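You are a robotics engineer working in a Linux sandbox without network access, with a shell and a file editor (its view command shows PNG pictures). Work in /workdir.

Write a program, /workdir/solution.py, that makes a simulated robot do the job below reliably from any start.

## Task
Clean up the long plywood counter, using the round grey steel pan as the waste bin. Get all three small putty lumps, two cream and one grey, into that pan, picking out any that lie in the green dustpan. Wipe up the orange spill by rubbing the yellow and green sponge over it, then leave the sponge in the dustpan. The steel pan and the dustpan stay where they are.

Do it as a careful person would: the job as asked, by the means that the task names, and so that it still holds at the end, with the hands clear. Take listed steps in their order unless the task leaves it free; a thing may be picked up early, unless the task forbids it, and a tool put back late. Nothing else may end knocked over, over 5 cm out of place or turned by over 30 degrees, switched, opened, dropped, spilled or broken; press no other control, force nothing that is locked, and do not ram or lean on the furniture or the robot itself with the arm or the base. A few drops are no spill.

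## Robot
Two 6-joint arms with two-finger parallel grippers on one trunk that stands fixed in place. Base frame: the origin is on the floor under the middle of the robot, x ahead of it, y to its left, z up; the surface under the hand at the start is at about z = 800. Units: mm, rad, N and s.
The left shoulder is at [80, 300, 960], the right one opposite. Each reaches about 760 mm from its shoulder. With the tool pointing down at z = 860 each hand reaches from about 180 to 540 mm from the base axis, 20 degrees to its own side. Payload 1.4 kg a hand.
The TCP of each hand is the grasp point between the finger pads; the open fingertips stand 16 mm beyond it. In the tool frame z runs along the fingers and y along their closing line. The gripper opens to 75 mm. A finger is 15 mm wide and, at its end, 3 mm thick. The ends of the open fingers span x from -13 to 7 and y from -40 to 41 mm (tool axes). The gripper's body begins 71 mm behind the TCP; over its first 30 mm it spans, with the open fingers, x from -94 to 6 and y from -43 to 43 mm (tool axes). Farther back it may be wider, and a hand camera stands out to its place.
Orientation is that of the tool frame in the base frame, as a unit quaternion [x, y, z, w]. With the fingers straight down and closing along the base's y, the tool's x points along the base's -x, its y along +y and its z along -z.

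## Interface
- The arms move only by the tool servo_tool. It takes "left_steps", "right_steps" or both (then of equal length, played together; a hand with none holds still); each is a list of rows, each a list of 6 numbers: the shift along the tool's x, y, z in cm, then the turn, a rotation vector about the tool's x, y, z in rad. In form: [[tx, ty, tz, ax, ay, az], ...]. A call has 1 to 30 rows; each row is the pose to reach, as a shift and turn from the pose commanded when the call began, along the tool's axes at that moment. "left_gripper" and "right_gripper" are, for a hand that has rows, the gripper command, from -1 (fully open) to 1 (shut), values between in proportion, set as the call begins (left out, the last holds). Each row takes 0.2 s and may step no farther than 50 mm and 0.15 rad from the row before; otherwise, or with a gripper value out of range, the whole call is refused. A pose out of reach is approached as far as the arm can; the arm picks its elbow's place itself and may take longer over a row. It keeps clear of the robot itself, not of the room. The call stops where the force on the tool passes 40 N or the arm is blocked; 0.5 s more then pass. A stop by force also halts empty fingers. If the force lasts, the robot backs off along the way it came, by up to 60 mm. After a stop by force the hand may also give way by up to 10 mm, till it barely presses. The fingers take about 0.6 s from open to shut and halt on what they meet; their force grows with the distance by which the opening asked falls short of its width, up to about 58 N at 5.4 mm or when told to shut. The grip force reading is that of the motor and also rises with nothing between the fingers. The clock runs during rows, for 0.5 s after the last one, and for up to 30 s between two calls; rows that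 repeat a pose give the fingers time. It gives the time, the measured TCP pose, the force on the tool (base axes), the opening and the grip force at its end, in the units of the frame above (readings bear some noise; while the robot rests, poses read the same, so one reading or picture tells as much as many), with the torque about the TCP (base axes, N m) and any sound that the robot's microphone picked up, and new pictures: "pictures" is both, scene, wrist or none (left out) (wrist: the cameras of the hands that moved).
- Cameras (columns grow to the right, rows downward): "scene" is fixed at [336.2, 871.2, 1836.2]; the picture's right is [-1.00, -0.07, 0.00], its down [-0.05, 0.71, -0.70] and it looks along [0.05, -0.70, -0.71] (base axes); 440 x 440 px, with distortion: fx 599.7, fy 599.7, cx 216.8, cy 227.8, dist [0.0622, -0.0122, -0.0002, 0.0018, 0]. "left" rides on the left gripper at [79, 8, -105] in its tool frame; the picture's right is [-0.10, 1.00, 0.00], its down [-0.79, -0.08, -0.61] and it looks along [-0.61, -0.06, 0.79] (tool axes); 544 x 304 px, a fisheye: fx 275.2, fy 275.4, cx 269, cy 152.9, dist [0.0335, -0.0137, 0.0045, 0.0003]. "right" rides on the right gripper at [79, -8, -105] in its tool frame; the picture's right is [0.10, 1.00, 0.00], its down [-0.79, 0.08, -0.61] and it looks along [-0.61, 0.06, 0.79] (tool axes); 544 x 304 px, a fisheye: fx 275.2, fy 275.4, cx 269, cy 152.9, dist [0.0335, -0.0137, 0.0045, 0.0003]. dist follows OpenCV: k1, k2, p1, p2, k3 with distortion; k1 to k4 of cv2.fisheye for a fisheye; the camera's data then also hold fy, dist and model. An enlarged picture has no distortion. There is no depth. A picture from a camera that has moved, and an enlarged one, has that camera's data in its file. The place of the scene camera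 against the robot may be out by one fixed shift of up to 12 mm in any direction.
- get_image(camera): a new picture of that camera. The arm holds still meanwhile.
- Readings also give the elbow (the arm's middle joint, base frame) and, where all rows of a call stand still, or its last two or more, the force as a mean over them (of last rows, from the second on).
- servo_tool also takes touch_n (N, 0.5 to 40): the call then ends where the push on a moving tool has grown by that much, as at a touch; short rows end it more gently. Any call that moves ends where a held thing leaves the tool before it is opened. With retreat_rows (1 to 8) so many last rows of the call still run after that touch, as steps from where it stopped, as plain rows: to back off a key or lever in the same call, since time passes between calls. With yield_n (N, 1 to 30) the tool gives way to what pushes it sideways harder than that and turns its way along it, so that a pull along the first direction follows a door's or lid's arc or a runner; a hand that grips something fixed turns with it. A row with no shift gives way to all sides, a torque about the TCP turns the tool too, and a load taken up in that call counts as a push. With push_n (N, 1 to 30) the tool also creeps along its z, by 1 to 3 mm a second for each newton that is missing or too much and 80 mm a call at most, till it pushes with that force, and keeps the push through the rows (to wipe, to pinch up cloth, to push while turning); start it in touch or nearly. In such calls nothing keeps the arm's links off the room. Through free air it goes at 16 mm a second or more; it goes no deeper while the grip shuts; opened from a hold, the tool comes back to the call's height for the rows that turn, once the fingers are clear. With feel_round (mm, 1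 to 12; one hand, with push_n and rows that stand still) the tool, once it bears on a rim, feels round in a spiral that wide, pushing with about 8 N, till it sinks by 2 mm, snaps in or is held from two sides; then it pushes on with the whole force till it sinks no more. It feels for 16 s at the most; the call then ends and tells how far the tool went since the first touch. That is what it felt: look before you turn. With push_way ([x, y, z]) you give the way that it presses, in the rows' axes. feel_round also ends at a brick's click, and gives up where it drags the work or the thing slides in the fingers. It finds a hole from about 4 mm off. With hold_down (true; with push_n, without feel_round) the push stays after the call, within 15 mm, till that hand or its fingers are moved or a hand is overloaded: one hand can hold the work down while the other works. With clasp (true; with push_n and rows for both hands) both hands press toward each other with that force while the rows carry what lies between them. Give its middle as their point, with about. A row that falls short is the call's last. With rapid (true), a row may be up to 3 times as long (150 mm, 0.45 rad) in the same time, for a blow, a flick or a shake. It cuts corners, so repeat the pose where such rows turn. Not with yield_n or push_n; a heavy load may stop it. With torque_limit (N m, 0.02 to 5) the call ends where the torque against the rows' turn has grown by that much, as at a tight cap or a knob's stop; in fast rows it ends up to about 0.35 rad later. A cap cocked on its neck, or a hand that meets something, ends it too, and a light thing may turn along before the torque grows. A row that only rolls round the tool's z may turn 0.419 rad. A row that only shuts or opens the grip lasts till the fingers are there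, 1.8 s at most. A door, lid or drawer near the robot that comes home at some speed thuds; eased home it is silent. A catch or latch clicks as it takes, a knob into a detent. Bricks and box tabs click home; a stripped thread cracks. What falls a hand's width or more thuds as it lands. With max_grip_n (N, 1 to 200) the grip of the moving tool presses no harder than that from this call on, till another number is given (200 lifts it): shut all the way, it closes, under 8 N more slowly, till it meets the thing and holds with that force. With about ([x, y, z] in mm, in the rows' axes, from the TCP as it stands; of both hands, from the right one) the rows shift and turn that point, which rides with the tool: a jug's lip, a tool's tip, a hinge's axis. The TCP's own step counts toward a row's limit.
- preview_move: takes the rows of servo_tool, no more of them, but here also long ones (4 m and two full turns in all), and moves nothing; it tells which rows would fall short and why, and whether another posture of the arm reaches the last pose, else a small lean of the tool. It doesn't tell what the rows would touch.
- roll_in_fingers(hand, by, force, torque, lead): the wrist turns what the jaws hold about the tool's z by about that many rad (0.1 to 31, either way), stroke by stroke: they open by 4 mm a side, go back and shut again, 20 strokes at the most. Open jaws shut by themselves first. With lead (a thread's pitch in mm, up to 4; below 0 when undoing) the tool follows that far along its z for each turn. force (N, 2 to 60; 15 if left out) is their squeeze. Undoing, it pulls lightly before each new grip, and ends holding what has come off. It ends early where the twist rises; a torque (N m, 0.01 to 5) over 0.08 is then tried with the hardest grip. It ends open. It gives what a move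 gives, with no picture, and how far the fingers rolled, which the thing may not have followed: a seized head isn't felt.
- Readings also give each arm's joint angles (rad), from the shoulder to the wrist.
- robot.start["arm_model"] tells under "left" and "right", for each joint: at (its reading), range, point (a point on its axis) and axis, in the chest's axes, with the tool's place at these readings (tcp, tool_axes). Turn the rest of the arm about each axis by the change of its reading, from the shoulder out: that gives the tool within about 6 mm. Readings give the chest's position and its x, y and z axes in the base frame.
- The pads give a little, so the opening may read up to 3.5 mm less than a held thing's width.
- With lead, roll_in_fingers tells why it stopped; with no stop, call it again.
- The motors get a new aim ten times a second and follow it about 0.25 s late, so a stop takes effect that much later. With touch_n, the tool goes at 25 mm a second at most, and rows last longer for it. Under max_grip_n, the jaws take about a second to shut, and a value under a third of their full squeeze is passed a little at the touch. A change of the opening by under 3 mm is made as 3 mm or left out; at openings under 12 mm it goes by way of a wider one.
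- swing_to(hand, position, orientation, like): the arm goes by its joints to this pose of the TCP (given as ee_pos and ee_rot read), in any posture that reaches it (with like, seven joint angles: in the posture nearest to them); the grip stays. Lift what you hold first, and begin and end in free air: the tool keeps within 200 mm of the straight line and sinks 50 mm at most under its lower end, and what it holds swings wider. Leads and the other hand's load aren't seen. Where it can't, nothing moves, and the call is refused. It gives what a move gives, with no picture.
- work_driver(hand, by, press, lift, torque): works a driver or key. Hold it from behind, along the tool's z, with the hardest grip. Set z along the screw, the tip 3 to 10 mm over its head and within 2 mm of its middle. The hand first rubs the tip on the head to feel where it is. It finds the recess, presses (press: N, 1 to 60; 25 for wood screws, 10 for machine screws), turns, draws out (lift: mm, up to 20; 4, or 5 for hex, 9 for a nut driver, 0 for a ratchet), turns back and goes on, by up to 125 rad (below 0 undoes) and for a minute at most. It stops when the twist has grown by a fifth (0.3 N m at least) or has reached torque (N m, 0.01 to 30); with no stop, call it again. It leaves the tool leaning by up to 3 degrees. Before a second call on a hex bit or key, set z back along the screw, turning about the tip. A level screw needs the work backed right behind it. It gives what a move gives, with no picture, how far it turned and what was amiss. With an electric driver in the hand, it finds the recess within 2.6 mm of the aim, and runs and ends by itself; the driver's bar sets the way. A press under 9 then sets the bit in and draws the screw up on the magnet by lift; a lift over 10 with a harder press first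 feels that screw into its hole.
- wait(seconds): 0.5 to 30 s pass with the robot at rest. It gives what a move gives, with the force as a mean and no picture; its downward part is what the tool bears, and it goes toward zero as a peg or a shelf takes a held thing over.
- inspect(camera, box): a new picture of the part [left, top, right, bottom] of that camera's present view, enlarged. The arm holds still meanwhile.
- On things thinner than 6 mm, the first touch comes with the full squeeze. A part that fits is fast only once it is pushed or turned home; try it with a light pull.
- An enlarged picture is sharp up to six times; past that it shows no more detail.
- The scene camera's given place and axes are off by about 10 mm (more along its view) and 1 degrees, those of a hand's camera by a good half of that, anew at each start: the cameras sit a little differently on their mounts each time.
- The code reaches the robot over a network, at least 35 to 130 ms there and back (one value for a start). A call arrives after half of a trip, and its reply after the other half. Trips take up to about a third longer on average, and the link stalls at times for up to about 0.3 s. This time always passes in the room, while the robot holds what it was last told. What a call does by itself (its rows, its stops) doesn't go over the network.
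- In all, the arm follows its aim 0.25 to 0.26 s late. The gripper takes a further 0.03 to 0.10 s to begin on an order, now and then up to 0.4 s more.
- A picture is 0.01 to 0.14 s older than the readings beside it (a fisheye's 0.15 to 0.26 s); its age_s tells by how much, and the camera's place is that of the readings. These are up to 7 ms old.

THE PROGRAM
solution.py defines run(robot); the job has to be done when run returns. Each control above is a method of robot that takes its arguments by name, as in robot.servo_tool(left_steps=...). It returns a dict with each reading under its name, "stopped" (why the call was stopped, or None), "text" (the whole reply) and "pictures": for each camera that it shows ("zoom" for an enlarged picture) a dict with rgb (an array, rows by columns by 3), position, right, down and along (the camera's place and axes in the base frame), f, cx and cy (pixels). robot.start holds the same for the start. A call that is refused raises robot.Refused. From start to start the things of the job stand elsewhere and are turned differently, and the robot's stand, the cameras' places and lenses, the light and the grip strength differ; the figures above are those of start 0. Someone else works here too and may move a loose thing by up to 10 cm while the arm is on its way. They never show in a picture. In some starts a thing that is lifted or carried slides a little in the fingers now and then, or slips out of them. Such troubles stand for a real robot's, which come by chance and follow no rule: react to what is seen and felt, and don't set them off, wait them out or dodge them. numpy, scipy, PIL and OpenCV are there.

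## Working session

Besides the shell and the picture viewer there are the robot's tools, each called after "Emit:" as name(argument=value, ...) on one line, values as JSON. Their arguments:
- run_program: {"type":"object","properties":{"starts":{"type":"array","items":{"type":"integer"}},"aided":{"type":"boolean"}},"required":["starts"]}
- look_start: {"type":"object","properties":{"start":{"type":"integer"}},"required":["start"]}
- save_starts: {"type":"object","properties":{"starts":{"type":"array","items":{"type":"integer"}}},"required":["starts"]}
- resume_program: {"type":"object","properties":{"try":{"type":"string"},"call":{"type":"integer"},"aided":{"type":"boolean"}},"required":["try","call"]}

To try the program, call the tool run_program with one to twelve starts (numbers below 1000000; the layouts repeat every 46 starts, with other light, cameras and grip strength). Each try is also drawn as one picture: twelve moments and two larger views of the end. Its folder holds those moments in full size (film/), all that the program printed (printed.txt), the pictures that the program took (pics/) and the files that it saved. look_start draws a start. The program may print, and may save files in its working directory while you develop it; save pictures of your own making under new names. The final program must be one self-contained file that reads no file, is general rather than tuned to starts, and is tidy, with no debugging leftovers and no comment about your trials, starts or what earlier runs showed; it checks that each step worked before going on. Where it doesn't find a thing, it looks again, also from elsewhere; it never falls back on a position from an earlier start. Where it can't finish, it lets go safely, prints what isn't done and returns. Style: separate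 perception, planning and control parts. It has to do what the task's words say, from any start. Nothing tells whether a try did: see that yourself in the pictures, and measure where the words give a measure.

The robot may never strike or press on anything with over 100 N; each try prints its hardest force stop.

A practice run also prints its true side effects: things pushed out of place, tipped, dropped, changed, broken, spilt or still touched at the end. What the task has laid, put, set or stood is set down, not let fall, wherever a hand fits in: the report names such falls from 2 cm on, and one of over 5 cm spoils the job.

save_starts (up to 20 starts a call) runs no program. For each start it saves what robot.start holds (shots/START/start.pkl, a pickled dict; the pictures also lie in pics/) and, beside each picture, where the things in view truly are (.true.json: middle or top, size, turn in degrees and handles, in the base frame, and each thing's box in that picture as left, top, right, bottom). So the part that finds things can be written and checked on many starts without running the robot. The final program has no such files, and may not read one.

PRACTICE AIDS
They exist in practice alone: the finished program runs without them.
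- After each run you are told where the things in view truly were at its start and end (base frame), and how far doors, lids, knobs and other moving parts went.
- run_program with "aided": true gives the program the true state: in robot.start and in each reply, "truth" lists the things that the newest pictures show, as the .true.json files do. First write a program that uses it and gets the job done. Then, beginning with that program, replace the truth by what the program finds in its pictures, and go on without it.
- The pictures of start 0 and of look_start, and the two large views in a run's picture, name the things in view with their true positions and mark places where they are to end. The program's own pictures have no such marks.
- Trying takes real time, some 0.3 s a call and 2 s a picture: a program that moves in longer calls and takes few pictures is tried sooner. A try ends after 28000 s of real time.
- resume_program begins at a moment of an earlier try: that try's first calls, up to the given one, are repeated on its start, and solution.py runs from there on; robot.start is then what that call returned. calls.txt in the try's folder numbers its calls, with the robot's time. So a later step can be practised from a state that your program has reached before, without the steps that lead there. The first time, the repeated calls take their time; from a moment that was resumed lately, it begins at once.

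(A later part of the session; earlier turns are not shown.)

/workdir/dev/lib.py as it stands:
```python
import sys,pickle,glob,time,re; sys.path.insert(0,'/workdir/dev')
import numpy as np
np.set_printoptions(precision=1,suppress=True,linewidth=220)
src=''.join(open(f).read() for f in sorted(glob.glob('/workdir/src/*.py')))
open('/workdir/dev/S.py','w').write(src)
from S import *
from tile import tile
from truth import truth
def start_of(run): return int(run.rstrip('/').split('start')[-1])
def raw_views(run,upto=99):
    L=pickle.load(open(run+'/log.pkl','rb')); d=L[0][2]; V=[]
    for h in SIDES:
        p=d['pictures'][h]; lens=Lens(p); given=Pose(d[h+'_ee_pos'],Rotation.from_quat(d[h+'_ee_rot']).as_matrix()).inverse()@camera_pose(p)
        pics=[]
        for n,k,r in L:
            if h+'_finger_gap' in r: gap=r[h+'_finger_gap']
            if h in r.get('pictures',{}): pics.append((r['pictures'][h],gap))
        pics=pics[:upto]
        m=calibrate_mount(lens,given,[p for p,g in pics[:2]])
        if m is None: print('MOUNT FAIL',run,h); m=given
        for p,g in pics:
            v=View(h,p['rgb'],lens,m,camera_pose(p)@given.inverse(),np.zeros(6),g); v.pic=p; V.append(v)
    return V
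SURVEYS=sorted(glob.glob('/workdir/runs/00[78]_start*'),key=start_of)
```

```bash
cd /workdir; cat src/a_geometry.py src/b_vision.py
```

```text
"""Clean up a counter: putty lumps into the steel pan, wipe the spill, sponge into the dustpan.

Parts: geometry, perception, planning, control, job.  Units are mm, rad, N and s.
"""
from contextlib import suppress
from dataclasses import dataclass, field, replace
from functools import lru_cache
from itertools import combinations, product

import cv2
import numpy as np
from scipy import ndimage
from scipy.optimize import least_squares
from scipy.spatial import cKDTree
from scipy.spatial.transform import Rotation

# =====================================================================================
# Geometry: poses, the arm and the hand
# =====================================================================================

TABLE_Z = 800.0
UP = np.array([0.0, 0.0, 1.0])
SIDES = {"left": 1.0, "right": -1.0}
MAX_GAP = 75.0

ARM_BASE = np.array([60.0, 300.0, 960.0])
SHOULDER_OUT, UPPER_ARM, FOREARM, WRIST_LINK, ELBOW_CRANK = 20.0, 264.0, 252.3, 74.0, 0.2405
WRIST_TO_TCP = np.array([44.0, 0.0, 166.3])
JOINT_LOW = np.array([-1.9, -0.6, 0.3, -1.47, -1.4, -1.98])
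JOINT_HIGH = np.array([1.9, 1.9, 2.7, 1.47, 1.4, 1.98])


def turn(rotvec):
    return Rotation.from_rotvec(rotvec).as_matrix()


def rotvec_of(matrix):
    return Rotation.from_matrix(matrix).as_rotvec()


def heading(angle):
    return np.array([np.cos(angle), np.sin(angle), 0.0])


def attitude(yaw=0.0, pitch=0.0, lean=0.0):
    """Fingers down, then leaned along their closing line, pitched forward about it, and yawed."""
    return Rotation.from_euler("xyz", [lean, -pitch, yaw]).as_matrix() @ np.diag([-1.0, 1.0, -1.0])


@dataclass
class Pose:
    p: np.ndarray
    R: np.ndarray

    def __post_init__(self):
        self.p = np.asarray(self.p, float)

    def __matmul__(self, other):
        return Pose(self.p + self.R @ other.p, self.R @ other.R)

    def inverse(self):
        return Pose(-self.R.T @ self.p, self.R.T)

    def apply(self, points):
        return points @ self.R.T + self.p

    def shifted(self, shift):
        return Pose(self.p + shift, self.R)

    def offset_by(self, error):
        """This pose with a shift (error[:3]) and a turn about its origin (error[3:]), in base axes."""
        return Pose(self.p + error[:3], turn(error[3:]) @ self.R)

    def error_to(self, other):
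        return np.r_[other.p - self.p, rotvec_of(other.R @ self.R.T)]


def descend(cost, start, steps, halvings=3):
    """Pattern search: the (cost, values) of a local minimum near the start."""
    values, steps = np.array(start, float), np.array(steps, float)
    least = cost(values)
    for _ in range(halvings + 1):
        for _ in range(12):
            before = values
            for move in np.vstack([np.diag(steps), -np.diag(steps)])[np.r_[steps, steps] > 0]:
                trial = cost(values + move)
                if trial < least:
                    least, values = trial, values + move
            if values is before:
                break
        steps /= 2
    return least, values


def arm_base(side):
    return ARM_BASE * [1.0, SIDES[side], 1.0]


def joints_for(side, pose):
    """Joint angles (swivel, shoulder, elbow, wrist pitch, wrist yaw, roll); beyond reach the arm points at the pose."""
    wrist = pose.p - pose.R @ WRIST_TO_TCP - arm_base(side)
    swivel = np.arctan2(wrist[1], wrist[0])
    out, across, z = heading(swivel), heading(swivel + np.pi / 2), pose.R[:, 2]
    link = np.arctan2(z @ out, z[2]) % (2 * np.pi)
    r = wrist @ out - SHOULDER_OUT - WRIST_LINK * np.sin(link)
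    h = wrist[2] - WRIST_LINK * np.cos(link)
    bend = np.arccos(np.clip((r * r + h * h - UPPER_ARM ** 2 - FOREARM ** 2) / (2 * UPPER_ARM * FOREARM), -1, 0.99))
    shoulder = np.arctan2(r, h) - np.arctan2(FOREARM * np.sin(bend), UPPER_ARM + FOREARM * np.cos(bend))
    elbow = bend + ELBOW_CRANK
    x0 = np.cos(link) * out - np.sin(link) * UP
    roll = np.arctan2(-x0 @ pose.R[:, 1], x0 @ pose.R[:, 0])
    return np.array([swivel, shoulder, elbow, link - shoulder - elbow, np.arcsin(z @ across), roll])


def pose_for(side, joints):
    swivel, shoulder, elbow, pitch, yaw, roll = joints
    out, across = heading(swivel), heading(swivel + np.pi / 2)

    def ray(angle):
        return np.sin(angle) * out + np.cos(angle) * UP

    link = shoulder + elbow + pitch
    wrist = (arm_base(side) + SHOULDER_OUT * out + UPPER_ARM * ray(shoulder)
             + FOREARM * ray(shoulder + elbow - ELBOW_CRANK) + WRIST_LINK * ray(link))
    z = np.cos(yaw) * ray(link) + np.sin(yaw) * across
    x = turn(z * roll) @ ray(link + np.pi / 2)
    R = np.column_stack([x, np.cross(z, x), z])
    return Pose(wrist + R @ WRIST_TO_TCP, R)


def within_reach(side, pose):
    return pose_for(side, np.clip(joints_for(side, pose), JOINT_LOW, JOINT_HIGH))


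def box_corners(xs, ys, zs):
    return np.array(list(product(xs, ys, zs)), float)


def fill_solid(corners, spacing=12.0):
    """Points along every chord of a convex solid: they cover its edges and faces."""
    chords = [np.linspace(a, b, int(np.linalg.norm(b - a) / spacing) + 2) for a, b in combinations(corners, 2)]
    points = np.vstack([corners] + chords)
    return points[np.unique(np.round(points / spacing * 1.5), axis=0, return_index=True)[1]]


def ring(radius, z, count=48):
    return np.array([radius * heading(angle) + z * UP for angle in np.arange(count) * 2 * np.pi / count])


@lru_cache(maxsize=None)
def finger_solids(gap):
    """The two blades and their carriages, as points in tool axes; outlines are (x, z, thickness)."""
    blade = [(7, 16, 3), (-6, 16, 3), (7, -62, 26), (-64, -62, 26)]
    carriage = [(-94, -55, 26), (-52, -44, 20), (8, -62, 26), (8, -85, 26), (-94, -85, 26)]
    return [fill_solid(np.array([(x, sign * (gap / 2 + out), z) for x, z, thick in outline for out in (0, thick)]), spacing)
            for outline, spacing in ((blade, 8.0), (carriage, 16.0)) for sign in (-1, 1)]


HAND_FRAME = fill_solid(box_corners((-96, 11), (-52, 52), (-105, -70)), 16.0)
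HAND_CAMERA = fill_solid(np.vstack([box_corners((66, 91), (-20, 20), (-125, -98)), box_corners([0], [0], (-140, -110))]), 16.0)
HAND_WRIST = np.vstack([ring(65, z, 16) for z in (-130, -160, -190, -220)]) - [44, 0, 0]
HAND_BULK = np.vstack([HAND_FRAME, HAND_CAMERA, HAND_WRIST])


def hand_points(gap):
    return np.vstack(finger_solids(round(gap)) + [HAND_BULK])


# The things' own frames lie in the middle of their undersides, x along their length.

@dataclass(eq=False)
class Thing:
    kind: str
    pose: Pose
    size: np.ndarray
    solids: list
    shell: np.ndarray
    cap: list = field(default_factory=list)

    @property
    def points(self):
        return self.pose.apply(self.shell)

    @property
    def middle(self):
        return self.pose.apply(self.size * UP / 2)

    @property
    def yaw(self):
        return np.arctan2(self.pose.R[1, 0], self.pose.R[0, 0])

    def at(self, pose):
        return replace(self, pose=pose)


def lying(x, y, yaw=0.0, floor=TABLE_Z):
    return Pose([x, y, floor], turn(UP * yaw))


BALL = np.vstack([ring(np.cos(a), np.sin(a), 16) for a in np.linspace(-1.4, 1.4, 7)])


def lump_model(kind, length):
    size = length * np.array([1.0, 0.55, 0.4])
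    shell = (BALL + UP) * size / 2
    return Thing(kind, lying(0, 0), size, [shell], shell)


def sponge_model(width, height):
    block = fill_solid(np.vstack([box_corners((-x, x), (-y, y), (0, height)) for x, y in ((45, width / 2 - 5), (40, width / 2))]))
    top = np.vstack([block * [1, 1, 0] + UP * z for z in (height - 8, height)])
    return Thing("sponge", lying(0, 0), np.array([90.0, width, height]), [block], block, [top])


def pan_model():
    wall = np.vstack([ring(61 + 8 * z / 51, z, 72) for z in np.linspace(0, 51, 8)])
    return Thing("pan", lying(0, 0), np.array([138.0, 138.0, 51.0]), [np.vstack([ring(61, 0), ring(69, 51)])], wall,
                 [ring(69, 51)])


def dustpan_model():
    """Its origin is on its floor where things lie safely; the lip is toward +x and the handle toward -x."""
    side = np.array([(-86, 116, 0), (-86, 116, 58), (-13, 118, 53), (133, 122, 0)], float)
    sides = [side, side * [1, -1, 1]]
    back = np.vstack([box_corners([-86], (-116, 116), (0, 58)), box_corners([-72], (-116, 116), [58])])
    handle = box_corners((-210, -80), (-12, 12), (40, 62))
    shell = np.vstack([fill_solid(part, 7.0) for part in sides + [back, handle]])
    return Thing("dustpan", lying(0, 0), np.array([219.0, 240.0, 58.0]),
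                 [fill_solid(np.vstack(sides), 40.0), fill_solid(handle, 30.0)], shell)


SPONGE, SPONGE_ON_EDGE, PAN, DUSTPAN = sponge_model(60, 32), sponge_model(32, 60), pan_model(), dustpan_model()
PAN_FLOOR, DUSTPAN_FLOOR = TABLE_Z + 3, TABLE_Z + 4


def in_pan(pan, points, margin=0.0):
    return np.linalg.norm((points - pan.pose.p)[..., :2], axis=-1) < pan.size[0] / 2 - margin


def in_dustpan(dustpan, points, margin=0.0):
    x, y, _ = np.moveaxis(dustpan.pose.inverse().apply(points), -1, 0)
    return (x > margin - 86) & (x < 133 - margin) & (abs(y) < 120 - margin)


# =====================================================================================
# Perception: hand cameras, and where they truly are over the counter
# =====================================================================================

CELL = 2.0
GRID_X, GRID_Y = np.arange(200.0, 900.0, CELL), np.arange(-640.0, 640.0, CELL)
GRID = np.stack(np.meshgrid(GRID_X, GRID_Y, [TABLE_Z], indexing="ij"), -1)[:, :, 0].astype(np.float32)
SURELY_COUNTER = (GRID[..., 0] > 360) & (GRID[..., 0] < 840)
FINGERTIPS = np.array([[7.0, -39.0, 16.0], [7.0, 39.0, 16.0]])
HOME = np.array([397.0, 300.0, 886.0])
ERROR_SCATTER = np.array([1.2] * 3 + [0.006] * 3)


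def blur(image, sigma):
    return cv2.GaussianBlur(np.asarray(image, np.float32), (0, 0), sigma)


def masked_blur(image, weight, sigma):
    return blur(image * weight, sigma) / (blur(weight, sigma) + 1e-6)


def disc(radius):
    return cv2.getStructuringElement(cv2.MORPH_ELLIPSE, (2 * radius + 1, 2 * radius + 1))


def grow(mask, radius):
    return cv2.dilate(mask.astype(np.uint8), disc(radius)) > 0


def shrink(mask, radius):
    return cv2.erode(mask.astype(np.uint8), disc(radius), borderValue=0) > 0


def log_colour(rgb, sigma):
    """Per pixel: log brightness, warmth (red over blue) and greenness."""
    r, g, b = np.moveaxis(np.log(blur(rgb, sigma) + 4), -1, 0)
    return np.stack([(r + g + b) / 3, r - b, g - (r + b) / 2], -1)


def camera_pose(picture):
    u, _, v = np.linalg.svd(np.column_stack([picture["right"], picture["down"], picture["along"]]))
    return Pose(picture["position"], u @ v)


class Lens:
    """A hand camera's fisheye lens."""

    def __init__(self, picture):
        self.focal = np.array([picture["f"], picture["fy"]], np.float32)
        self.centre = np.array([picture["cx"], picture["cy"]], np.float32)
        self.series = [float(k) for k in picture["dist"]]
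        self.shape = picture["rgb"].shape[:2]
        self.rays = self._rays(np.stack(np.meshgrid(*map(np.arange, self.shape[::-1])), -1))

    def _stretch(self, angle):
        square, k = angle * angle, self.series
        return 1 + square * (k[0] + square * (k[1] + square * (k[2] + square * k[3])))

    def project(self, points):
        radius = np.hypot(points[..., 0], points[..., 1]) + 1e-6
        angle = np.minimum(np.arctan2(radius, points[..., 2]), 1.5)
        return points[..., :2] * (angle * self._stretch(angle) / radius)[..., None] * self.focal + self.centre

    def _rays(self, pixels):
        xy = (pixels - self.centre) / self.focal
        radius = angle = np.hypot(xy[..., 0], xy[..., 1]) + 1e-9
        for _ in range(6):
            angle = radius / self._stretch(angle)
        return np.concatenate([xy * (np.sin(angle) / radius)[..., None], np.cos(angle)[..., None]], -1)

    def silhouette(self, solids):
        """Mask of the pixels covered by convex solids, each given as points in camera axes."""
        mask = np.zeros(self.shape, np.uint8)
        for points in solids:
            cv2.fillConvexPoly(mask, cv2.convexHull(np.round(self.project(points)).astype(np.int32)), 1)
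        return mask > 0


def calibrate_mount(lens, given, pictures):
    """The camera's true pose on the hand, from where the open fingertips show in its pictures."""
    colours = [log_colour(picture["rgb"], 0.7) for picture in pictures]
    tips = []
    for tip in FINGERTIPS:
        u, v = lens.project(given.inverse().apply(tip * [0, 1.1, -2.2])).astype(int)
        alike = [np.linalg.norm((c - np.median(c[v - 4:v + 5, u - 4:u + 5], (0, 1)))[..., 1:], axis=-1) < 0.15
                 for c in colours]
        finger = cv2.morphologyEx(np.all(alike, 0).astype(np.uint8), cv2.MORPH_OPEN, np.ones((2, 2), np.uint8))
        tip_u, tip_v = lens.project(given.inverse().apply(tip)).astype(int)
        top, left = tip_v - 40, tip_u - 50
        count, labels, stats, _ = cv2.connectedComponentsWithStats(finger[top:tip_v + 80, left:tip_u + 50])
        if count < 2:
            return None
        rows, columns = np.nonzero(labels == 1 + stats[1:, cv2.CC_STAT_AREA].argmax())
        tips.append([left + columns[rows <= rows.min() + 2].mean(), top + rows.min() - 0.5])

    def misfit(error):
        seen = lens.project(given.offset_by(error).inverse().apply(FINGERTIPS))
        return np.r_[(seen - tips).ravel(), error[:3] / 7, error[3:] / 0.01]

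    fit = least_squares(misfit, np.zeros(6))
    return given.offset_by(fit.x) if np.linalg.norm(fit.fun) < 5 else None


class Eye:
    """A hand's camera; `open` are the pixels that the fingers and their load (solids in tool axes) leave free."""

    def __init__(self, lens, mount, gap, load=()):
        self.lens, self.mount = lens, mount
        solids = finger_solids(round(gap)) + [HAND_FRAME] + list(load)
        self.open = ~grow(lens.silhouette([mount.inverse().apply(solid) for solid in solids]), 4)
        self.open[[0, -1]] = self.open[:, [0, -1]] = False

    def shows(self, hand, points):
        """The share of the points that show with the hand at this pose."""
        pixels = self.lens.project((hand @ self.mount).inverse().apply(points))
        columns, rows = np.clip(pixels, 0, np.subtract(self.lens.shape[::-1], 1)).astype(int).T
        return self.open[rows, columns].mean()


class View:
    """A hand camera's picture.  `error` takes the hand's read pose to its true pose."""

    def __init__(self, side, rgb, eye, read, error):
        self.side, self.read, self.error = side, read, np.array(error, float)
        self.lens, self.mount, self.open, self.causes = eye.lens, eye.mount, eye.open, error_causes(side, read)
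        colour = log_colour(rgb, 1.0)
        ahead = self.ground()[..., 0]
        likely = self.open & (ahead > 300) & (ahead < 800) & (colour[..., 1] > 0.08) & (abs(colour[..., 2]) < 0.09)
        wood = np.median(colour[likely if likely.sum() > 500 else self.open], 0)
        self.light, self.warm, self.green = np.moveaxis(colour - wood, -1, 0)
        self.wood = self.open & (abs(self.warm) < 0.14) & (abs(self.green) < 0.05)
        self.grain = log_colour(rgb, 0.5)[..., 0]

    @property
    def hand(self):
        return self.read.offset_by(self.error)

    @property
    def camera(self):
        return self.hand @ self.mount

    def project(self, points):
        camera = self.camera
        return self.lens.project((points - camera.p.astype(points.dtype)) @ camera.R.astype(points.dtype))

    def ground(self):
        """For each pixel, where its ray meets the plane of the counter."""
        camera = self.camera
        rays = self.lens.rays @ camera.R.T
        return camera.p + rays * ((TABLE_Z - camera.p[2]) / np.minimum(rays[..., 2], -0.05))[..., None]

    def sample(self, points, *images):
        """The images' values where a 2-D array of points shows; zero outside the picture."""
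        pixels = self.project(points).astype(np.float32)
        return [cv2.remap(np.asarray(image, np.float32), pixels, None, cv2.INTER_LINEAR) for image in images]

    def footprint(self, points):
        """The length that one pixel spans on the counter at these points."""
        offset = points - self.camera.p.astype(points.dtype)
        return (offset * offset).sum(-1) / abs(offset[..., 2]) / self.lens.focal[0]

    def texture(self, sigma):
        """The wood's grain laid out on the counter's grid, and a weight for each cell."""
        grain, wood = self.sample(GRID, self.grain, shrink(self.wood, 2))
        size = self.footprint(GRID)
        valid = ((wood > 0.99) & (size < 4.5)).astype(np.float32)
        detail = masked_blur(grain, valid, 1.0) - masked_blur(grain, valid, 6.0)
        detail = 0.05 * np.tanh(detail / 0.05) * valid
        weight = valid * np.minimum(1, (1.5 / size) ** 2) * np.clip(2 * blur(valid, 2.5) - 1, 0, 1)
        return (blur(detail, sigma) if sigma else detail), weight

    def texture_jacobian(self, pattern, cells):
        """How the laid-out texture at these cells changes with `error`."""
        gx, gy = (g[cells] for g in np.gradient(pattern, CELL))
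        ray = GRID[cells] - self.camera.p
        slide = np.column_stack([gx, gy, -(gx * ray[:, 0] + gy * ray[:, 1]) / ray[:, 2]])
        return np.hstack([slide, np.cross(GRID[cells] - self.hand.p, slide)])


def error_causes(side, read):
    """The hand's error at this pose for a typical amount of each cause: offsets of the joints, the stand and the mount."""
    def sway(pose):
        joints = joints_for(side, pose)
        return np.column_stack([pose_for(side, joints).error_to(pose_for(side, joints + step)) for step in 0.02 * np.eye(6)])

    home = Pose(HOME * [1, SIDES[side], 1], attitude())
    joints = sway(read) - sway(home) * np.repeat([[1], [0]], 3, 0)
    stretch = np.kron(np.eye(6, 3), 0.009 * (read.p - home.p))
    return np.hstack([joints, stretch, np.diag([1.3] * 3 + [0.008] * 3), np.kron(np.diag([1.2, 0.006]), read.R)])


def error_covariance(views):
    causes = np.vstack([np.kron([view.side == side for side in SIDES], view.causes) for view in views])
    return causes @ causes.T + np.diag(np.tile(ERROR_SCATTER ** 2, len(views)))


class Misreading:
    """Tells one hand's error in advance at any pose, from the views in which it was measured."""

    def __init__(self, side):
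        self.side, self.causes, self.errors = side, [], []

    def add(self, view):
        self.causes.append(view.causes / ERROR_SCATTER[:, None])
        self.errors.append(view.error / ERROR_SCATTER)

    def at(self, read):
        if not self.causes:
            return np.zeros(6)
        causes, errors = np.vstack(self.causes), np.concatenate(self.errors)
        return error_causes(self.side, read) @ np.linalg.solve(causes.T @ causes + np.eye(causes.shape[1]), causes.T @ errors)


def likeness(a, b, weight):
    return (weight * a * b).sum() / np.sqrt((weight * a * a).sum() * (weight * b * b).sum() + 1e-12)


def local_likeness(a, b, weight, sigma=8):
    aa, ab, bb = (blur(weight * x, sigma) for x in (a * a, a * b, b * b))
    return ab / np.sqrt(aa * bb + 1e-12)


class Counter:
    """A map of the counter's grain, against which the hands' true poses are measured."""

    GRAIN_NOISE = 0.06
    GOOD_MATCH = 0.55

    def __init__(self, views):
        groups = [[view for view in views if view.side == side] for side in SIDES]
        for group in groups:
            self._adjust(group, (5, 5, 4, 3, 3, 2, 2, 1))
        self._adjust(views, (4, 3, 2, 1, 1, 0, 0))
        layers = [view.texture(0) for view in views]
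        total = sum(weight for _, weight in layers)
        summed = sum(detail * weight for detail, weight in layers)
        agreed = sum(weight * local_likeness(detail, (summed - detail * weight) / (total - weight + 0.05), weight)
                     for detail, weight in layers)
        self.pattern, agreement = summed / (total + 0.05), agreed / (total + 0.05)
        wood, seen = np.sum([view.sample(GRID, view.wood, view.open) for view in views], axis=(0, 3))
        wooden = GRID_X[ndimage.binary_opening(wood > 0.55 * (seen + 1), np.ones(9))]
        self.front, self.back = wooden.min(initial=380.0), wooden.max(initial=780.0)
        self.known = np.clip(2 * total, 0, 1) * (agreement > 0.3) * self.holds(GRID, 6)

    def holds(self, points, margin=0.0):
        x, y = points[..., 0], points[..., 1]
        return (x > self.front + margin) & (x < self.back - margin) & (abs(y) < GRID_Y[-1] - margin)

    def locate(self, view):
        """Correct the view's error so that its grain matches the map; tells how well.  If poorly, the error is kept."""
        guess = view.error.copy()
        prior = np.diag([1 / 5.0 ** 2] * 3 + [1 / 0.02 ** 2] * 3)
        for sigma in (5, 4, 3, 2, 2, 1, 1, 0, 0):
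            detail, weight = view.texture(sigma)
            pattern = blur(self.pattern, sigma) if sigma else self.pattern
            weight = weight * self.known
            cells = weight > 0.02
            miss = (detail - pattern)[cells]
            jacobian = view.texture_jacobian(pattern, cells)
            weighted = jacobian.T * (weight[cells] / (1 + (miss * (1 + sigma / 2) / 0.02) ** 2) / self.GRAIN_NOISE ** 2)
            view.error += np.linalg.solve(weighted @ jacobian + prior, weighted @ miss - prior @ (view.error - guess))
        match = likeness(detail, pattern, weight) if cells.sum() > 2000 else 0.0
        if match < self.GOOD_MATCH:
            view.error = guess
        return match

    def _adjust(self, views, sigmas):
        """Correct all the views' errors together, so that the grain they show coincides."""
        prior = np.linalg.inv(error_covariance(views))
        sparse = np.zeros(SURELY_COUNTER.shape, bool)
        sparse[::2, ::2] = SURELY_COUNTER[::2, ::2]
        for sigma in sigmas:
            details, weights = map(np.array, zip(*[view.texture(sigma) for view in views]))
            mean = (details * weights).sum(0) / (weights.sum(0) + 1e-6)
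            scale = 0.02 / (1 + sigma / 2)
            weights = weights / (1 + ((details - mean) / scale) ** 2)
            cells = sparse & ((weights > 0.02).sum(0) > 1)
            total = weights.sum(0)[cells]
            mean = (details * weights).sum(0) / (weights.sum(0) + 1e-6)
            hessian, gradient, coupling = np.zeros_like(prior), [], []
            for i, view in enumerate(views):
                jacobian = view.texture_jacobian(mean, cells)
                weighted = jacobian * weights[i][cells, None]
                hessian[6 * i:6 * i + 6, 6 * i:6 * i + 6] = weighted.T @ jacobian
                gradient.append(weighted.T @ (details[i] - mean)[cells])
                coupling.append(weighted / np.sqrt(total)[:, None])
            coupling = np.hstack(coupling)
            trust = 1 / (self.GRAIN_NOISE / 2) ** 2
            errors = np.concatenate([view.error for view in views])
            step = np.linalg.solve(trust * (hessian - coupling.T @ coupling) + prior,
                                   trust * np.concatenate(gradient) - prior @ errors)
            for view, change in zip(views, step.reshape(-1, 6)):
                view.error += change
```

```bash
cd /workdir; cat src/d_plan.py src/e_control.py
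```

```text
# =====================================================================================
# Planning: grasps, places to let go, wiping strokes and the ways between them
# =====================================================================================

EASY_ROOM = np.array([0.3, 0.3, 0.68, 0.25, 0.3, 0.3])
HOVER = 50.0
TIP_HEIGHT = {"sponge": 11.0, "cream lump": 1.5, "grey lump": 0.5}


def degrees(first, last, step):
    return np.radians(np.arange(first, last + step / 2, step))


def cheapest(options, further_cost):
    """The (cost, choice) that is least once its further cost is added; that is only worked out where it can matter."""
    best = (np.inf, None)
    for cost, choice in sorted(options, key=lambda option: option[0]):
        if cost >= best[0]:
            break
        total = cost + further_cost(choice)
        if total < best[0]:
            best = (total, choice)
    return best


class Obstacles:
    def __init__(self, clouds):
        self.tree = cKDTree(np.vstack([np.zeros((1, 3))] + list(clouds)))

    def clearance(self, points, enough=40.0):
        return min(enough, self.tree.query(points, distance_upper_bound=enough)[0].min())


@dataclass
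class Grasp:
    pose: Pose
    opening: float
    held: Thing


@dataclass
class Release:
    pose: Pose
    opening: float
    way_out: np.ndarray

    def raised(self, share):
        return self.pose.shifted(self.way_out * share)


class Planner:
    """Plans for one hand among the things as they now lie; `moving` is the thing that the hand deals with."""

    def __init__(self, side, error, scene, moving=None):
        self.side, self.error, self.scene = side, error, scene
        others = [thing for thing in scene.things if thing is not moving] if scene else []
        self.fixed = Obstacles([scene.clutter if scene else NOTHING] + [thing.points for thing in others if "lump" not in thing.kind])
        self.lumps = Obstacles([thing.points for thing in others if "lump" in thing.kind])

    def strain(self, *poses):
        """Nothing where the arm moves calmly, more toward its limits, infinite beyond them."""
        worst = 0.0
        for pose in poses:
            joints = joints_for(self.side, pose.offset_by(-self.error))
            room = np.minimum(joints - JOINT_LOW, JOINT_HIGH - joints) / EASY_ROOM
            if room.min() < 0.36:
                return np.inf
            worst = max(worst, 8 * (np.maximum(0, 1 - room) ** 2).sum())
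        return worst

    def crowding(self, poses, near):
        """The cost of coming close to things; `near` are the fingers and what they hold, in tool axes."""
        close, bulk = (np.vstack([pose.apply(points) for pose in poses]) for points in (near, HAND_BULK))
        bulk_room = min(self.fixed.clearance(bulk), self.lumps.clearance(bulk), 1.5 * (bulk[:, 2].min() - TABLE_Z))
        close_room = self.fixed.clearance(close)
        if bulk_room < 7 or close_room < 4:
            return np.inf
        return (14 * max(0, 1 - bulk_room / 26) ** 2 + 16 * max(0, 1 - close_room / 18) ** 2
                + 6 * (1 - self.lumps.clearance(close, 12.0) / 12) ** 2)

    def azimuth(self, point):
        return np.arctan2(*(point - arm_base(self.side))[1::-1])

    # ---- taking hold

    def _grasp(self, thing, twist, pitch, lean):
        """The cost and the grasp with the closing line so far twisted from the thing's short axis."""
        R = attitude(thing.yaw + twist, pitch, lean)
        width = np.hypot(*(thing.size[:2] * [np.sin(twist), np.cos(twist)]))
        tips = box_corners((-6, 7), (-width / 2 - 3, width / 2 + 3), [16]) @ R.T
        position = thing.middle - R @ [0, 0, 8]
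        position[2] = thing.pose.p[2] + TIP_HEIGHT[thing.kind] - tips[:, 2].min()
        pose = Pose(position, R)
        upper_tip = tips[:, 2].reshape(2, 2).min(0).max() - tips[:, 2].min()
        cost = (6 * np.sin(2 * twist) ** 2 + 0.4 * (width / thing.size[1] - 1) * width / 10 + 1.5 * pitch ** 2
                + 4 * lean ** 2 + 10 * (upper_tip / thing.size[2]) ** 2)
        return cost, Grasp(pose, min(MAX_GAP, width + 34), thing.at(pose.inverse() @ thing.pose))

    def _best_grasp(self, thing, angles):
        def further(grasp):
            poses = [grasp.pose.shifted(UP * rise) for rise in (0, HOVER / 2, HOVER)]
            cost = self.strain(poses[0], poses[-1])
            return cost if cost == np.inf else cost + self.crowding(poses, np.vstack(finger_solids(round(grasp.opening))))

        return cheapest([self._grasp(thing, *choice) for choice in angles], further)

    def lump_grasp(self, lump):
        twists = [t for t in degrees(0, 345, 15) if abs(np.sin(t)) < 0.6 or (abs(np.cos(t)) < 0.3 and lump.size[0] < 56)]
        return self._best_grasp(lump, product(twists, degrees(-30, 50, 10), degrees(-24, 24, 6)))

    def binning_cost(self, lump):
        """A lump that this hand can take but not bin can still be laid where the other hand reaches it."""
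        cost, grasp = self.lump_grasp(lump)
        return cost + min(60.0, self.pan_release(grasp.held, lump.size[1])[0]) if grasp else cost

    def sponge_grasp(self, sponge, to_wipe):
        """A grasp that also serves to wipe, if that is still to do, and to lay the sponge in the dustpan."""
        def further(grasp):
            return self.dustpan_release(grasp.held)[0] + (self.strokes(grasp.held)[0] if to_wipe else 0)

        return cheapest([self._best_grasp(sponge, product((0, np.pi), [pitch], degrees(-8, 8, 8)))
                         for pitch in degrees(-20, 40, 5)], further)

    # ---- letting go

    def _release(self, held, rotation, spot, height, opening, wall):
        """The hand so turned, with the held thing's middle over the spot and its lowest point at that height."""
        position = spot - rotation @ held.middle
        position[2] = height - (held.points @ rotation[2]).min()
        way_out = (UP - 0.55 * rotation[:, 2] * [1, 1, 0]) * (TABLE_Z + wall + 22 - height)
        return Release(Pose(position, rotation), opening, way_out)

    def _release_cost(self, held, release):
        poses = [release.raised(share) for share in (0, 0.35, 0.7, 1)]
        cost = self.strain(poses[0], poses[-1])
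        if cost == np.inf:
            return cost
        return cost + self.crowding(poses, np.vstack(finger_solids(round(release.opening)) + [held.points]))

    def pan_release(self, held, width):
        """Choices are the tool's outward tilt, its slew and roll, the spot in the pan and the height over its floor."""
        pan = self.scene.pan
        frame = lying(*pan.pose.p[:2], self.azimuth(pan.pose.p))

        def release(tilt, slew, roll, x, y, fall):
            rotation = frame.R @ attitude(slew, tilt) @ turn(UP * roll)
            return self._release(held, rotation, frame.apply(np.array([x, y, 0])), PAN_FLOOR + fall, width + 14, pan.size[2])

        def plain(tilt, slew, roll, x, y, fall):
            allowed = 0 <= fall <= 30 and np.hypot(x, y) < 40
            return 1.5 * tilt ** 2 + slew ** 2 + 0.1 * roll ** 2 + (fall / 12) ** 2 + (fall / 16) ** 4 if allowed else np.inf

        def further(choice):
            return self._release_cost(held, release(*choice))

        angles = product(degrees(0, 65, 5), degrees(-18, 18, 18), degrees(-70, 70, 35))
        seeds = [(*angle, x, y, fall) for angle in angles if self.strain(release(*angle, -20, 0, 0).pose) < 6
                 for (x, y, _), fall in product([np.zeros(3), *ring(24, 0, 6)], (4, 14, 24))]
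        cost, seed = cheapest([(plain(*seed), seed) for seed in seeds], further)
        if seed is None:
            return cost, None
        cost, choice = descend(lambda choice: plain(*choice) + further(choice), seed, (0.05, 0.15, 0.3, 8, 8, 4), 2)
        return cost, release(*choice)

    def _flat_release(self, held, spots, opening, wall):
        """The thing flat on one of the (cost, spot)s, or with its near end a little raised where the hand needs the room."""
        options = []
        for yaw, tilt, (cost, spot) in product(degrees(0, 345, 15), degrees(0, 20, 5), spots):
            flat = turn(UP * yaw) @ held.pose.R.T
            rotation = flat @ turn([0, tilt * np.sign(flat[2, 0]), 0])
            options.append((20 * tilt ** 2 + cost, self._release(held, rotation, spot, spot[2], opening, wall)))
        return cheapest(options, lambda release: self._release_cost(held, release))

    def dustpan_release(self, held):
        dustpan = self.scene.dustpan
        spots = [((ahead / 30) ** 2, dustpan.pose.apply(np.array([ahead, 0, DUSTPAN_FLOOR - TABLE_Z]))) for ahead in (0, 15, 30)]
        return self._flat_release(held, spots, MAX_GAP, dustpan.size[2])

    def counter_release(self, held, width):
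        """A bare place on the counter, as near as may be to where both hands reach."""
        scene, spots = self.scene, MAP[::10, ::10].reshape(-1, 3).astype(float)
        taken = np.vstack([scene.clutter, scene.spill] + [thing.pose.apply(part) for thing in scene.things for part in thing.solids + [thing.shell]])
        room = cKDTree(taken[:, :2]).query(spots[:, :2])[0]
        spots = spots[scene.counter.holds(spots, 60) & (room > held.size[0] / 2 + 40)]
        costs = np.linalg.norm(spots - [450, 0, TABLE_Z], axis=1) / 100
        return self._flat_release(held, [(costs[i], spots[i]) for i in np.argsort(costs)[:40:4]], width + 30, 40)

    # ---- wiping

    def strokes(self, held):
        """The cost and the hand's poses at the ends of lanes that take the whole sponge across the spill."""
        spill = self.scene.spill

        def lanes(yaw, overrun):
            frame = lying(*spill.mean(0)[:2], yaw)
            local = frame.inverse().apply(spill)
            low, high = local.min(0), local.max(0)
            middle, half = (low + high) / 2, (high - low) / 2
            aside = max(half[0] + overrun - held.size[0] / 2, 5)
            reach = max(half[1] + overrun - held.size[1] / 4, 30)
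            return [[frame @ Pose(middle + [x, y, 0], np.eye(3)) @ held.pose.inverse() for y in (-reach, reach)]
                    for x in np.linspace(-aside, aside, 2 + int(aside / 20))]

        def further(ends):
            poses = [pose for a, b in ends for pose in (a, a.shifted((b.p - a.p) / 2), b)]
            cost = self.strain(*poses, poses[1].shifted(UP * HOVER))
            return cost if cost == np.inf else cost + self.crowding(poses, np.vstack(finger_solids(40) + [held.points]))

        return cheapest([((20 - overrun) / 6, lanes(yaw, overrun))
                         for yaw, overrun in product(degrees(0, 350, 10), (20, 12, 5))], further)

    # ---- getting there

    def lookouts(self, near, points, eye, body):
        """Poses round `near`, well apart and the best first, from which the eye shows the points past the fingers."""
        ahead = heading(np.arctan2(*(near.R[:, 2] - near.R[:, 0])[1::-1]))
        upright = np.cross(near.R[:, 2], -UP)
        options = []
        for back, aside, rise, share in product(range(-50, 151, 50), (-160, -110, 0, 110, 160), (0, 40), (0, 0.5, 1)):
            shift = np.cross(UP, ahead) * aside - ahead * back + UP * rise
            pose = Pose(near.p + shift, turn(upright * share) @ near.R)
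            sight = (pose @ eye.mount).p - points.mean(0)
            cost = (10 * (1 - eye.shows(pose, points)) + 8 * max(0, 0.7 - sight[2] / np.linalg.norm(sight))
                    + np.linalg.norm(shift) / 150 + rise / 80 + self.strain(pose))
            if cost < np.inf and self.scene.counter.holds(pose.p, 40) and self._room(pose.apply(body)) > 20:
                options.append((cost, pose))
        poses = []
        for _, pose in sorted(options, key=lambda option: option[0]):
            if all(np.linalg.norm(pose.p - other.p) > 90 for other in poses):
                poses.append(pose)
        return poses or [near]

    def route(self, start, goal, goal_error, body):
        """Aims along the joints' straight way, the arm raised where the body (in tool axes) would come near something."""
        goal = goal.offset_by(-goal_error)
        way = np.linspace(joints_for(self.side, start), joints_for(self.side, goal), 25)

        def raised(joints, lift):
            return pose_for(self.side, joints - [0, lift, 0, 0, 0, 0])

        def least_lift(joints, error):
            return next((lift for lift in np.arange(0, 0.4, 0.015)
                         if self._room(raised(joints, lift).offset_by(error).apply(body)) >= 21), 0.4)

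        lifts = np.array(list(map(least_lift, way, np.linspace(self.error, goal_error, len(way)))))
        along = np.linspace(0, abs(way[-1] - way[0]).max(), len(way))
        lifts = (lifts - np.maximum(0, abs(along - along[:, None]) - 0.06)).max(1)
        return list(map(raised, way, lifts)) + [goal]

    def _room(self, points):
        return min(self.fixed.clearance(points, 25.0), self.lumps.clearance(points, 25.0), points[:, 2].min() - TABLE_Z)


def effort(start, goal, step):
    """How many rows the way takes at `step` mm, or a fitting turn, a row."""
    way = start.error_to(goal)
    return max(np.linalg.norm(way[:3]) / step, np.linalg.norm(way[3:]) / (step * 0.003))


# =====================================================================================
# Control: one arm with its gripper and camera
# =====================================================================================

LOOKING_GAP = 4.0


class Trouble(Exception):
    """A step did not work as planned."""


def timed(poses, step):
    """Rows along a chain of poses that start and end softly, at most about `step` mm apart."""
    along = np.r_[0, np.cumsum([effort(a, b, step) + 1e-9 for a, b in zip(poses, poses[1:])])]
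    count = int(along[-1] * np.pi / 2) + 2
    rows = []
    for distance in along[-1] * (1 - np.cos(np.pi * np.arange(1, count + 1) / count)) / 2:
        i = min(np.searchsorted(along, distance), len(poses) - 1)
        share = (distance - along[i - 1]) / (along[i] - along[i - 1])
        rows.append(poses[i - 1].offset_by(poses[i - 1].error_to(poses[i]) * share))
    return rows


class Hand:
    """Poses are true ones; `read` is what the motors tell and `aim` is what they were last told."""

    def __init__(self, robot, side):
        self.robot, self.side, self.reading = robot, side, robot.start
        self.aim, self.error, self.held, self.adrift = self.read, np.zeros(6), None, False
        self.misreading = Misreading(side)
        picture = robot.start["pictures"][side]
        self.lens = Lens(picture)
        self.mount = self.given_mount = self.read.inverse() @ camera_pose(picture)

    @property
    def read(self):
        rotation = Rotation.from_quat(self.reading[f"{self.side}_ee_rot"])
        return Pose(self.reading[f"{self.side}_ee_pos"], rotation.as_matrix())

    @property
    def pose(self):
        return self.read.offset_by(self.error)

    @property
    def gap(self):
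        return self.reading[f"{self.side}_finger_gap"]

    @property
    def load(self):
        """The held thing where it now is."""
        return self.held.at(self.pose @ self.held.pose)

    @property
    def eye(self):
        return Eye(self.lens, self.mount, self.gap, [self.held.points] if self.held else [])

    def body(self, gap=0.0):
        """Points that fill the hand, opened at least so wide, and what it holds, in tool axes."""
        return np.vstack([hand_points(max(self.gap, gap))] + ([self.held.points] if self.held else []))

    def _call(self, control, **options):
        try:
            self.reading = control(**options)
        except self.robot.Refused as refusal:
            raise Trouble(f"the {self.side} arm refused a move: {refusal}") from refusal

    def _play(self, aims, gap=None, **options):
        if gap is not None:
            options[f"{self.side}_gripper"] = float(1 - 2 * min(gap, MAX_GAP) / MAX_GAP)
        for first in range(0, len(aims), 30):
            rows = [within_reach(self.side, aim) for aim in aims[first:first + 30]]
            steps = [self.aim.inverse() @ row for row in rows]
            options[f"{self.side}_steps"] = [np.r_[step.p / 10, rotvec_of(step.R)].tolist() for step in steps]
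            self._call(self.robot.servo_tool, **options)
            self.aim = rows[-1]
            self._check_arrival()

    def _check_arrival(self):
        stopped = self.reading["stopped"]
        if stopped or "out of reach" in self.reading["text"]:
            self.adrift = True
            if stopped or effort(self.read, self.aim, 30.0) > 1:
                self.aim = self.read
                raise Trouble(f"the {self.side} arm stopped: {stopped or 'out of reach'}")

    def retake_aim(self):
        """After a move fell short the motors' aim is unknown; a move by the joints, in free air, sets it anew."""
        if self.adrift:
            with suppress(Trouble):
                self._call(self.robot.swing_to, hand=self.side, position=self.aim.p.tolist(),
                           orientation=Rotation.from_matrix(self.aim.R).as_quat().tolist(),
                           like=list(self.reading[f"{self.side}_joint angles"]))
                self.adrift = False

    def travel(self, aims, error, gap):
        """Go along a route to where the hand's error is expected to be the given one."""
        self._play(timed([self.aim] + aims, 30.0), gap)
        self.error = error

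    def follow(self, poses, step):
        self._play(timed([self.aim] + [pose.offset_by(-self.error) for pose in poses], step))

    def nudge(self, way, step=12.0):
        self._play(timed([self.aim, self.aim.offset_by(way)], step))

    def settle(self, goal, tolerance, tries=4):
        """Work off what the soft joints leave between the hand and the goal; a little in height does not matter."""
        for _ in range(tries):
            miss = self.pose.error_to(goal)
            miss[2] *= abs(miss[2]) > 3.5
            if np.linalg.norm(miss[:3]) < tolerance:
                break
            self.nudge(miss)

    def lower(self, goal, give):
        """Go down to the goal, the aim at most `give` mm under the hand; tells how far above the goal the hand ends."""
        for _ in range(12):
            miss = self.pose.error_to(goal)
            slack = give - (self.read.p[2] - self.aim.p[2])
            if slack < 1 or (miss[2] > -1.2 and np.hypot(*miss[:2]) < 3):
                break
            self.nudge(miss * min(1, max(slack, 4) / np.linalg.norm(miss[:3])), 8.0)
        return self.pose.p[2] - goal.p[2]

    def squeeze(self, force):
        self._play([self.aim], 0, max_grip_n=force)

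    def open(self, gap):
        self.held = None
        self._play([self.aim] * 3, gap)

    def picture(self):
        self.reading = self.robot.wait(seconds=0.5)
        return self.robot.get_image(camera=self.side)["pictures"][self.side]

    def view(self, picture):
        read = camera_pose(picture) @ self.given_mount.inverse()
        return View(self.side, picture["rgb"], self.eye, read, self.error)
```

```bash
cd /workdir; cat dev/logtail.py dev/inject.py dev/again.py dev/show.py dev/data.py; python3 dev/again.py runs/019_start163 | head -80
```

```text
import pickle as _pickle, sys as _sys, time as _time
np.set_printoptions(precision=1,suppress=True,linewidth=200)
_TXT=[]; _VIEWS=[]; _R=[]
def _say(*a): _TXT.append(' '.join(map(str,a)))
class _Logged:
    def __init__(s,r):
        s.r=r; s.start=r.start; s.Refused=r.Refused; s.log=[('start',{},r.start)]; _R.append(s)
    def __getattr__(s,name):
        f=getattr(s.r,name)
        def g(**k):
            r=_instead(s,name,k) if '_instead' in globals() else None
            r=r or f(**k); s.log.append((name,k,r))
            if r.get('stopped'): _say('STOP',len(s.log)-1,r['stopped'])
            if 'out of reach' in r.get('text',''): _say('SHORT',len(s.log)-1)
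            if 'sound' in r.get('text','') : _say('SOUND',[l for l in r['text'].split('\n') if 'sound' in l])
            return r
        return g
def _wrap(cls,name,after):
    f=getattr(cls,name)
    def g(s,*a,**k):
        n=len(_R[0].log); r=None
        try: r=f(s,*a,**k); return r
        finally: after(s,a,r,len(_R[0].log)-n)
    setattr(cls,name,g)
def _th(t): return t and f"{t.kind[:4]}{t.size[0]:.0f}({t.pose.p[0]:.0f},{t.pose.p[1]:.0f},{np.degrees(t.yaw):.0f})"
def _st(h): return f"#{len(h.robot.log)-1} t{h.reading['t']:.0f} {h.side[0]} {h.pose.p} lag {h.aim.p-h.read.p} gap {h.gap}"
_wrap(Hand,'settle',lambda h,a,r,n:_say('  settle',n,_st(h),'miss',h.pose.error_to(a[0])[:3]))
_wrap(Hand,'lower',lambda h,a,r,n:_say('  lower',n,_st(h),'miss',h.pose.error_to(a[0])[:3]))
_wrap(Hand,'follow',lambda h,a,r,n:_say('follow',_st(h),'miss',h.pose.error_to(a[0][-1])[:3]))
_wrap(Hand,'travel',lambda h,a,r,n:_say('travel',_st(h),'err',h.error[:3],np.degrees(h.error[3:])))
_wrap(Hand,'squeeze',lambda h,a,r,n:_say('SQUEEZE',_st(h),h.reading[h.side+'_gripper_force']))
_wrap(Hand,'open',lambda h,a,r,n:_say('OPEN',_st(h)))
_wrap(Hand,'view',lambda h,a,r,n:_VIEWS.append((len(h.robot.log)-1,r,h.gap,h.held and (h.held.kind,h.held.points))))
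_wrap(Counter,'locate',lambda c,a,r,n:_say(f'  look #{len(_R[0].log)-1} {r:.2f}',a[0].error[:3],np.degrees(a[0].error[3:])))
_wrap(Finder,'search',lambda f,a,r,n:_say(f'  SEARCH {len(f.views)}',*[f'{c:.2f} {_th(t)}' for c,t in (r or [])[:4]]))
_wrap(Scene,'update',lambda s,a,r,n:_say(f'SCENE #{len(_R[0].log)-1}',*map(_th,[s.dustpan,s.pan,s.sponge]+s.lumps),'binned',len(s.binned),'spill',len(s.spill),'clutter',len(s.clutter),s.unseen()))
_wrap(Scene,'update_spill',lambda s,a,r,n:_say(f'SPILL #{len(_R[0].log)-1}',len(s.spill),s.spill.mean(0)[:2] if len(s.spill) else ''))
_wrap(Scene,'find_again',lambda s,a,r,n:_say(f'AGAIN #{len(_R[0].log)-1}',_th(a[0]),'->',_th(r),r and f'{s._finder([a[1]],a[0],[s.pan,s.sponge]+s.lumps).contrast(r):.2f}'))
_print=print
def print(*a): _say('PRINT',*a); _print(*a)
def _slim(): return [dict(call=n,side=v.side,read=(v.read.p,v.read.R),mount=(v.mount.p,v.mount.R),error=v.error,gap=g,held=held) for n,v,g,held in _VIEWS if v]
_run=run
def run(robot):
    r=_Logged(robot)
    try: _run(r)
    except Exception as e:
        import traceback; _say(traceback.format_exc()); print('CRASH',repr(e))
    finally:
        _pickle.dump(r.log,open('log.pkl','wb')); _pickle.dump(_slim(),open('views.pkl','wb')); open('trace.txt','w').write('\n'.join(_TXT)+'\n')
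# dev only: wrong beliefs (as if a thing had been moved) and simulated slips
_J=[]; _RNG=[]; _SLIPS=[0]; _MOVED=set()
_init=Job.__init__
def _i(s,robot):
    _init(s,robot); _J.append(s); _RNG.append(np.random.default_rng(int(abs(robot.start['pictures']['left']['rgb'].astype(int).sum()))))
Job.__init__=_i
def _shift(j,t,p):
    g=_RNG[0]; key=(t.kind,round(t.size[0]/20))
    if key in _MOVED or g.random()>p: return
    _MOVED.add(key)
    for _ in range(200):
        q=t.pose.p+heading(g.uniform(0,6.3))*g.uniform(30,100)
        m=t.at(lying(q[0],q[1],t.yaw+g.normal(0,.6)*(t.kind not in('pan','dustpan')),t.pose.p[2]))
        rest=np.vstack([j.scene.clutter]+[o.points for o in j.scene.things if o is not t and o not in j.scene.binned])
        if j.scene.counter.holds(q,35) and q[0]<710 and cKDTree(rest[:,:2]).query(m.points[:,:2])[0].min()>10 and (t.kind=='dustpan' or in_dustpan(j.scene.dustpan,q)==in_dustpan(j.scene.dustpan,t.pose.p)):
            _say('INJECT move',_th(t),'believed',_th(m)); t.pose=m.pose; return
_pick,_put=Job.pick,Job.put
def _p1(s,hand,thing,plan): _shift(s,thing,P_MOVE); return _pick(s,hand,thing,plan)
def _p2(s,hand,thing,plan): _shift(s,thing,P_MOVE/2); return _put(s,hand,thing,plan)
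Job.pick,Job.put=_p1,_p2
def _instead(s,name,k):
    if name!='servo_tool' or _SLIPS[0]>=3: return
    for h in _J[0].hands:
        key=h.side+'_steps'
        if key in k and h.held and len(k[key])>4 and h.load.points[:,2].min()>TABLE_Z+15 and _RNG[0].random()<P_SLIP:
            _SLIPS[0]+=1; n=int(_RNG[0].integers(1,len(k[key])))
            r=s.r.servo_tool(**{key:k[key][:n]})
            s.r.servo_tool(**{key:[[0]*6]*2,h.side+'_gripper':-1.0})
            r=s.r.servo_tool(**{key:[[0]*6],h.side+'_gripper':1.0}); r['stopped']='the held thing left the tool'
            _say('INJECT slip',h.held.kind,r[h.side+'_ee_pos']); return r
import re,sys,numpy as np
for run in sys.argv[1:]:
    out=[]
    for l in open(run+'/trace.txt'):
        m=re.match(r'AGAIN #(\d+) ([a-z]+)\d+\((\S+)\) -> (\S+) (\S+)',l)
        if m:
            if m[4]=='None': out.append(f'#{m[1]} {m[2]} LOST'); continue
            a=np.array(eval(m[3])); b=np.array(eval(m[4][m[4].index('('):])); d=np.hypot(*(a-b)[:2])
            if d>8 or float(m[5])<.4: out.append(f'#{m[1]} {m[2]} {d:.0f}mm c{m[5]}')
        m=re.match(r'  look #(\d+) (\S+)',l)
        if m and float(m[2])<.55: out.append(f'#{m[1]} match{m[2]}')
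        if l.startswith(('STOP','SHORT','SOUND','INJECT')): out.append(l.strip()[:70])
        m=re.match(r'SPILL #(\d+) (\d+)',l)
        if m and 0<int(m[2])<250: out.append(f'rest{m[2]}')
        m=re.match(r'  lower \d+ #(\d+).*miss \[(.*)\]',l)
        if m and abs(float(m[2].split()[-1]))>8: out.append(f'#{m[1]} high{-float(m[2].split()[-1]):.0f}')
    print(run.split('/')[-1],'; '.join(out))
from data import *
# show.py run calls... : the views with the scene as the last SCENE line before them had it
run=sys.argv[1]; calls=list(map(int,sys.argv[2:])); V=load(run); T=open(run+'/trace.txt').read().split('\n')
def parse(tok):
    m=re.match(r'([a-z]+)(\d+)\((-?\d+),(-?\d+),(-?\d+)\)',tok)
    if not m: return None
    k,l,x,y,a=m.groups(); M={'dust':DUSTPAN,'pan':PAN,'spon':SPONGE}.get(k) or lump_model('grey lump' if k=='grey' else 'cream lump',float(l))
    return M.at(lying(float(x),float(y),np.radians(float(a))))
ims=[]
for c in calls:
    v=min(V,key=lambda v:abs(v.call-c)); sc=[]
    for l in T:
        if l.startswith('SCENE') and (int(l.split()[1][1:])<=c or not sc): sc=[t for t in map(parse,l.split()) if t]
    im=draw(v,sc)
    for l in T:
        if l.startswith(f'AGAIN #{v.call} ') and parse(l.split()[4]): draw(v,[parse(l.split()[4])],(0,255,255),im)
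    im[~v.open]=(im[~v.open]*.6+[0,0,60]).astype(np.uint8)
    cv2.putText(im,f'{v.call} {v.side} {v.hand.p.round()}',(3,14),0,.5,(255,255,0),1); ims.append(im)
save(ims,3 if len(ims)>4 else 2)
from lib import *
def _key(t): return t['name']+(str(min((36,50,70),key=lambda n:abs(n-max(t['size'])))) if t['name']=='putty lump' else '')
def load(run):
    """Views as the run made them; each has .call, .truth (dict) and .held."""
    L=pickle.load(open(run+'/log.pkl','rb')); W=pickle.load(open(run+'/views.pkl','rb'))
    T={}
    try:
        for t in truth_list(start_of(run)): T[_key(t)]=t
    except Exception: pass
    for n,k,r in L[::-1]:
        for t in r.get('truth',[]): T[_key(t)]=t
    at=[]
    for n,k,r in L:
        for t in r.get('truth',[]): T[_key(t)]=t
        at.append(dict(T))
    V=[]; LENS={}
    for w in W:
        p=L[w['call']][2]['pictures'][w['side']]
        lens=LENS.setdefault(w['side'],None) or Lens(p); LENS[w['side']]=lens
        v=View(w['side'],p['rgb'],Eye(lens,Pose(*w['mount']),w['gap'],[w['held'][1]] if w['held'] else []),Pose(*w['read']),w['error']); v.rgb=p['rgb']
        v.call,v.truth,v.held,v.gap=w['call'],at[w['call']],w['held'],w['gap']; V.append(v)
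    return V
def truth_list(s):
    import json
    out=[]
    for f in glob.glob(f'/workdir/shots/{s}/pics/*.true.json'):
        d=json.load(open(f)); out+= d if isinstance(d,list) else d.get('things',[])
    return out
def true_thing(T,k):
    t=T[k]; c=t['centre']
    if k=='sponge':
        q=np.array(t['corners']); e=max((q[1]-q[0])[:2],(q[2]-q[1])[:2],key=np.linalg.norm); return SPONGE.at(lying(c[0],c[1],np.arctan2(e[1],e[0]),c[2]-16))
    y=np.radians(t.get('yaw',0))
    if k=='drip pan': return PAN.at(lying(c[0],c[1]))
    if k=='dustpan': return DUSTPAN.at(lying(c[0],c[1],y)@Pose([38,0,0],np.eye(3)))
    n=int(k[-2:]); return lump_model('grey lump' if n==36 else 'cream lump',n).at(lying(c[0],c[1],y,t['foot_top_z'][0]))
def draw(v,things,col=(255,0,255),im=None):
    im=v.rgb.copy() if im is None else im
    for t in things:
        for s in t.solids:
            cv2.polylines(im,[cv2.convexHull(np.round(v.project(t.pose.apply(s))).astype(np.int32))],True,col,1)
    return im
def save(ims,cols,name='w'):
    from PIL import Image
    ims=[np.dstack([i]*3) if i.ndim==2 else i for i in ims]
    ims=[(np.clip(i,0,1)*255).astype(np.uint8) if i.dtype!=np.uint8 else i for i in ims]
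    while len(ims)%cols: ims.append(np.zeros_like(ims[0]))
    Image.fromarray(np.vstack([np.hstack(ims[i:i+cols]) for i in range(0,len(ims),cols)])).save(f'/workdir/view/{name}.png')
KEYS=['dustpan','drip pan','sponge','putty lump70','putty lump50','putty lump36']
def counter_of(run,V):
    import os,copy
    f=run+'/counter.pkl'
    if not os.path.exists(f):
        E=[v.error.copy() for v in V[:14]]; C=Counter(V[:14])
        for v,e in zip(V,E): v.error=e
        pickle.dump(C.__dict__,open(f,'wb'))
    C=Counter.__new__(Counter); C.__dict__=pickle.load(open(f,'rb')); return C
019_start163 #77 crea 1mm c0.29; #81 crea LOST; #157 crea 2mm c0.34; #161 crea LOST; INJECT slip sponge [515.4, 19.2, 858.0]; STOP 723 the held thing left the tool; INJECT slip sponge [561.3, -212.5, 877.9]; STOP 826 the held thing left the tool; INJECT slip sponge [559.5, -213.0, 926.6]; STOP 827 the held thing left the tool
```

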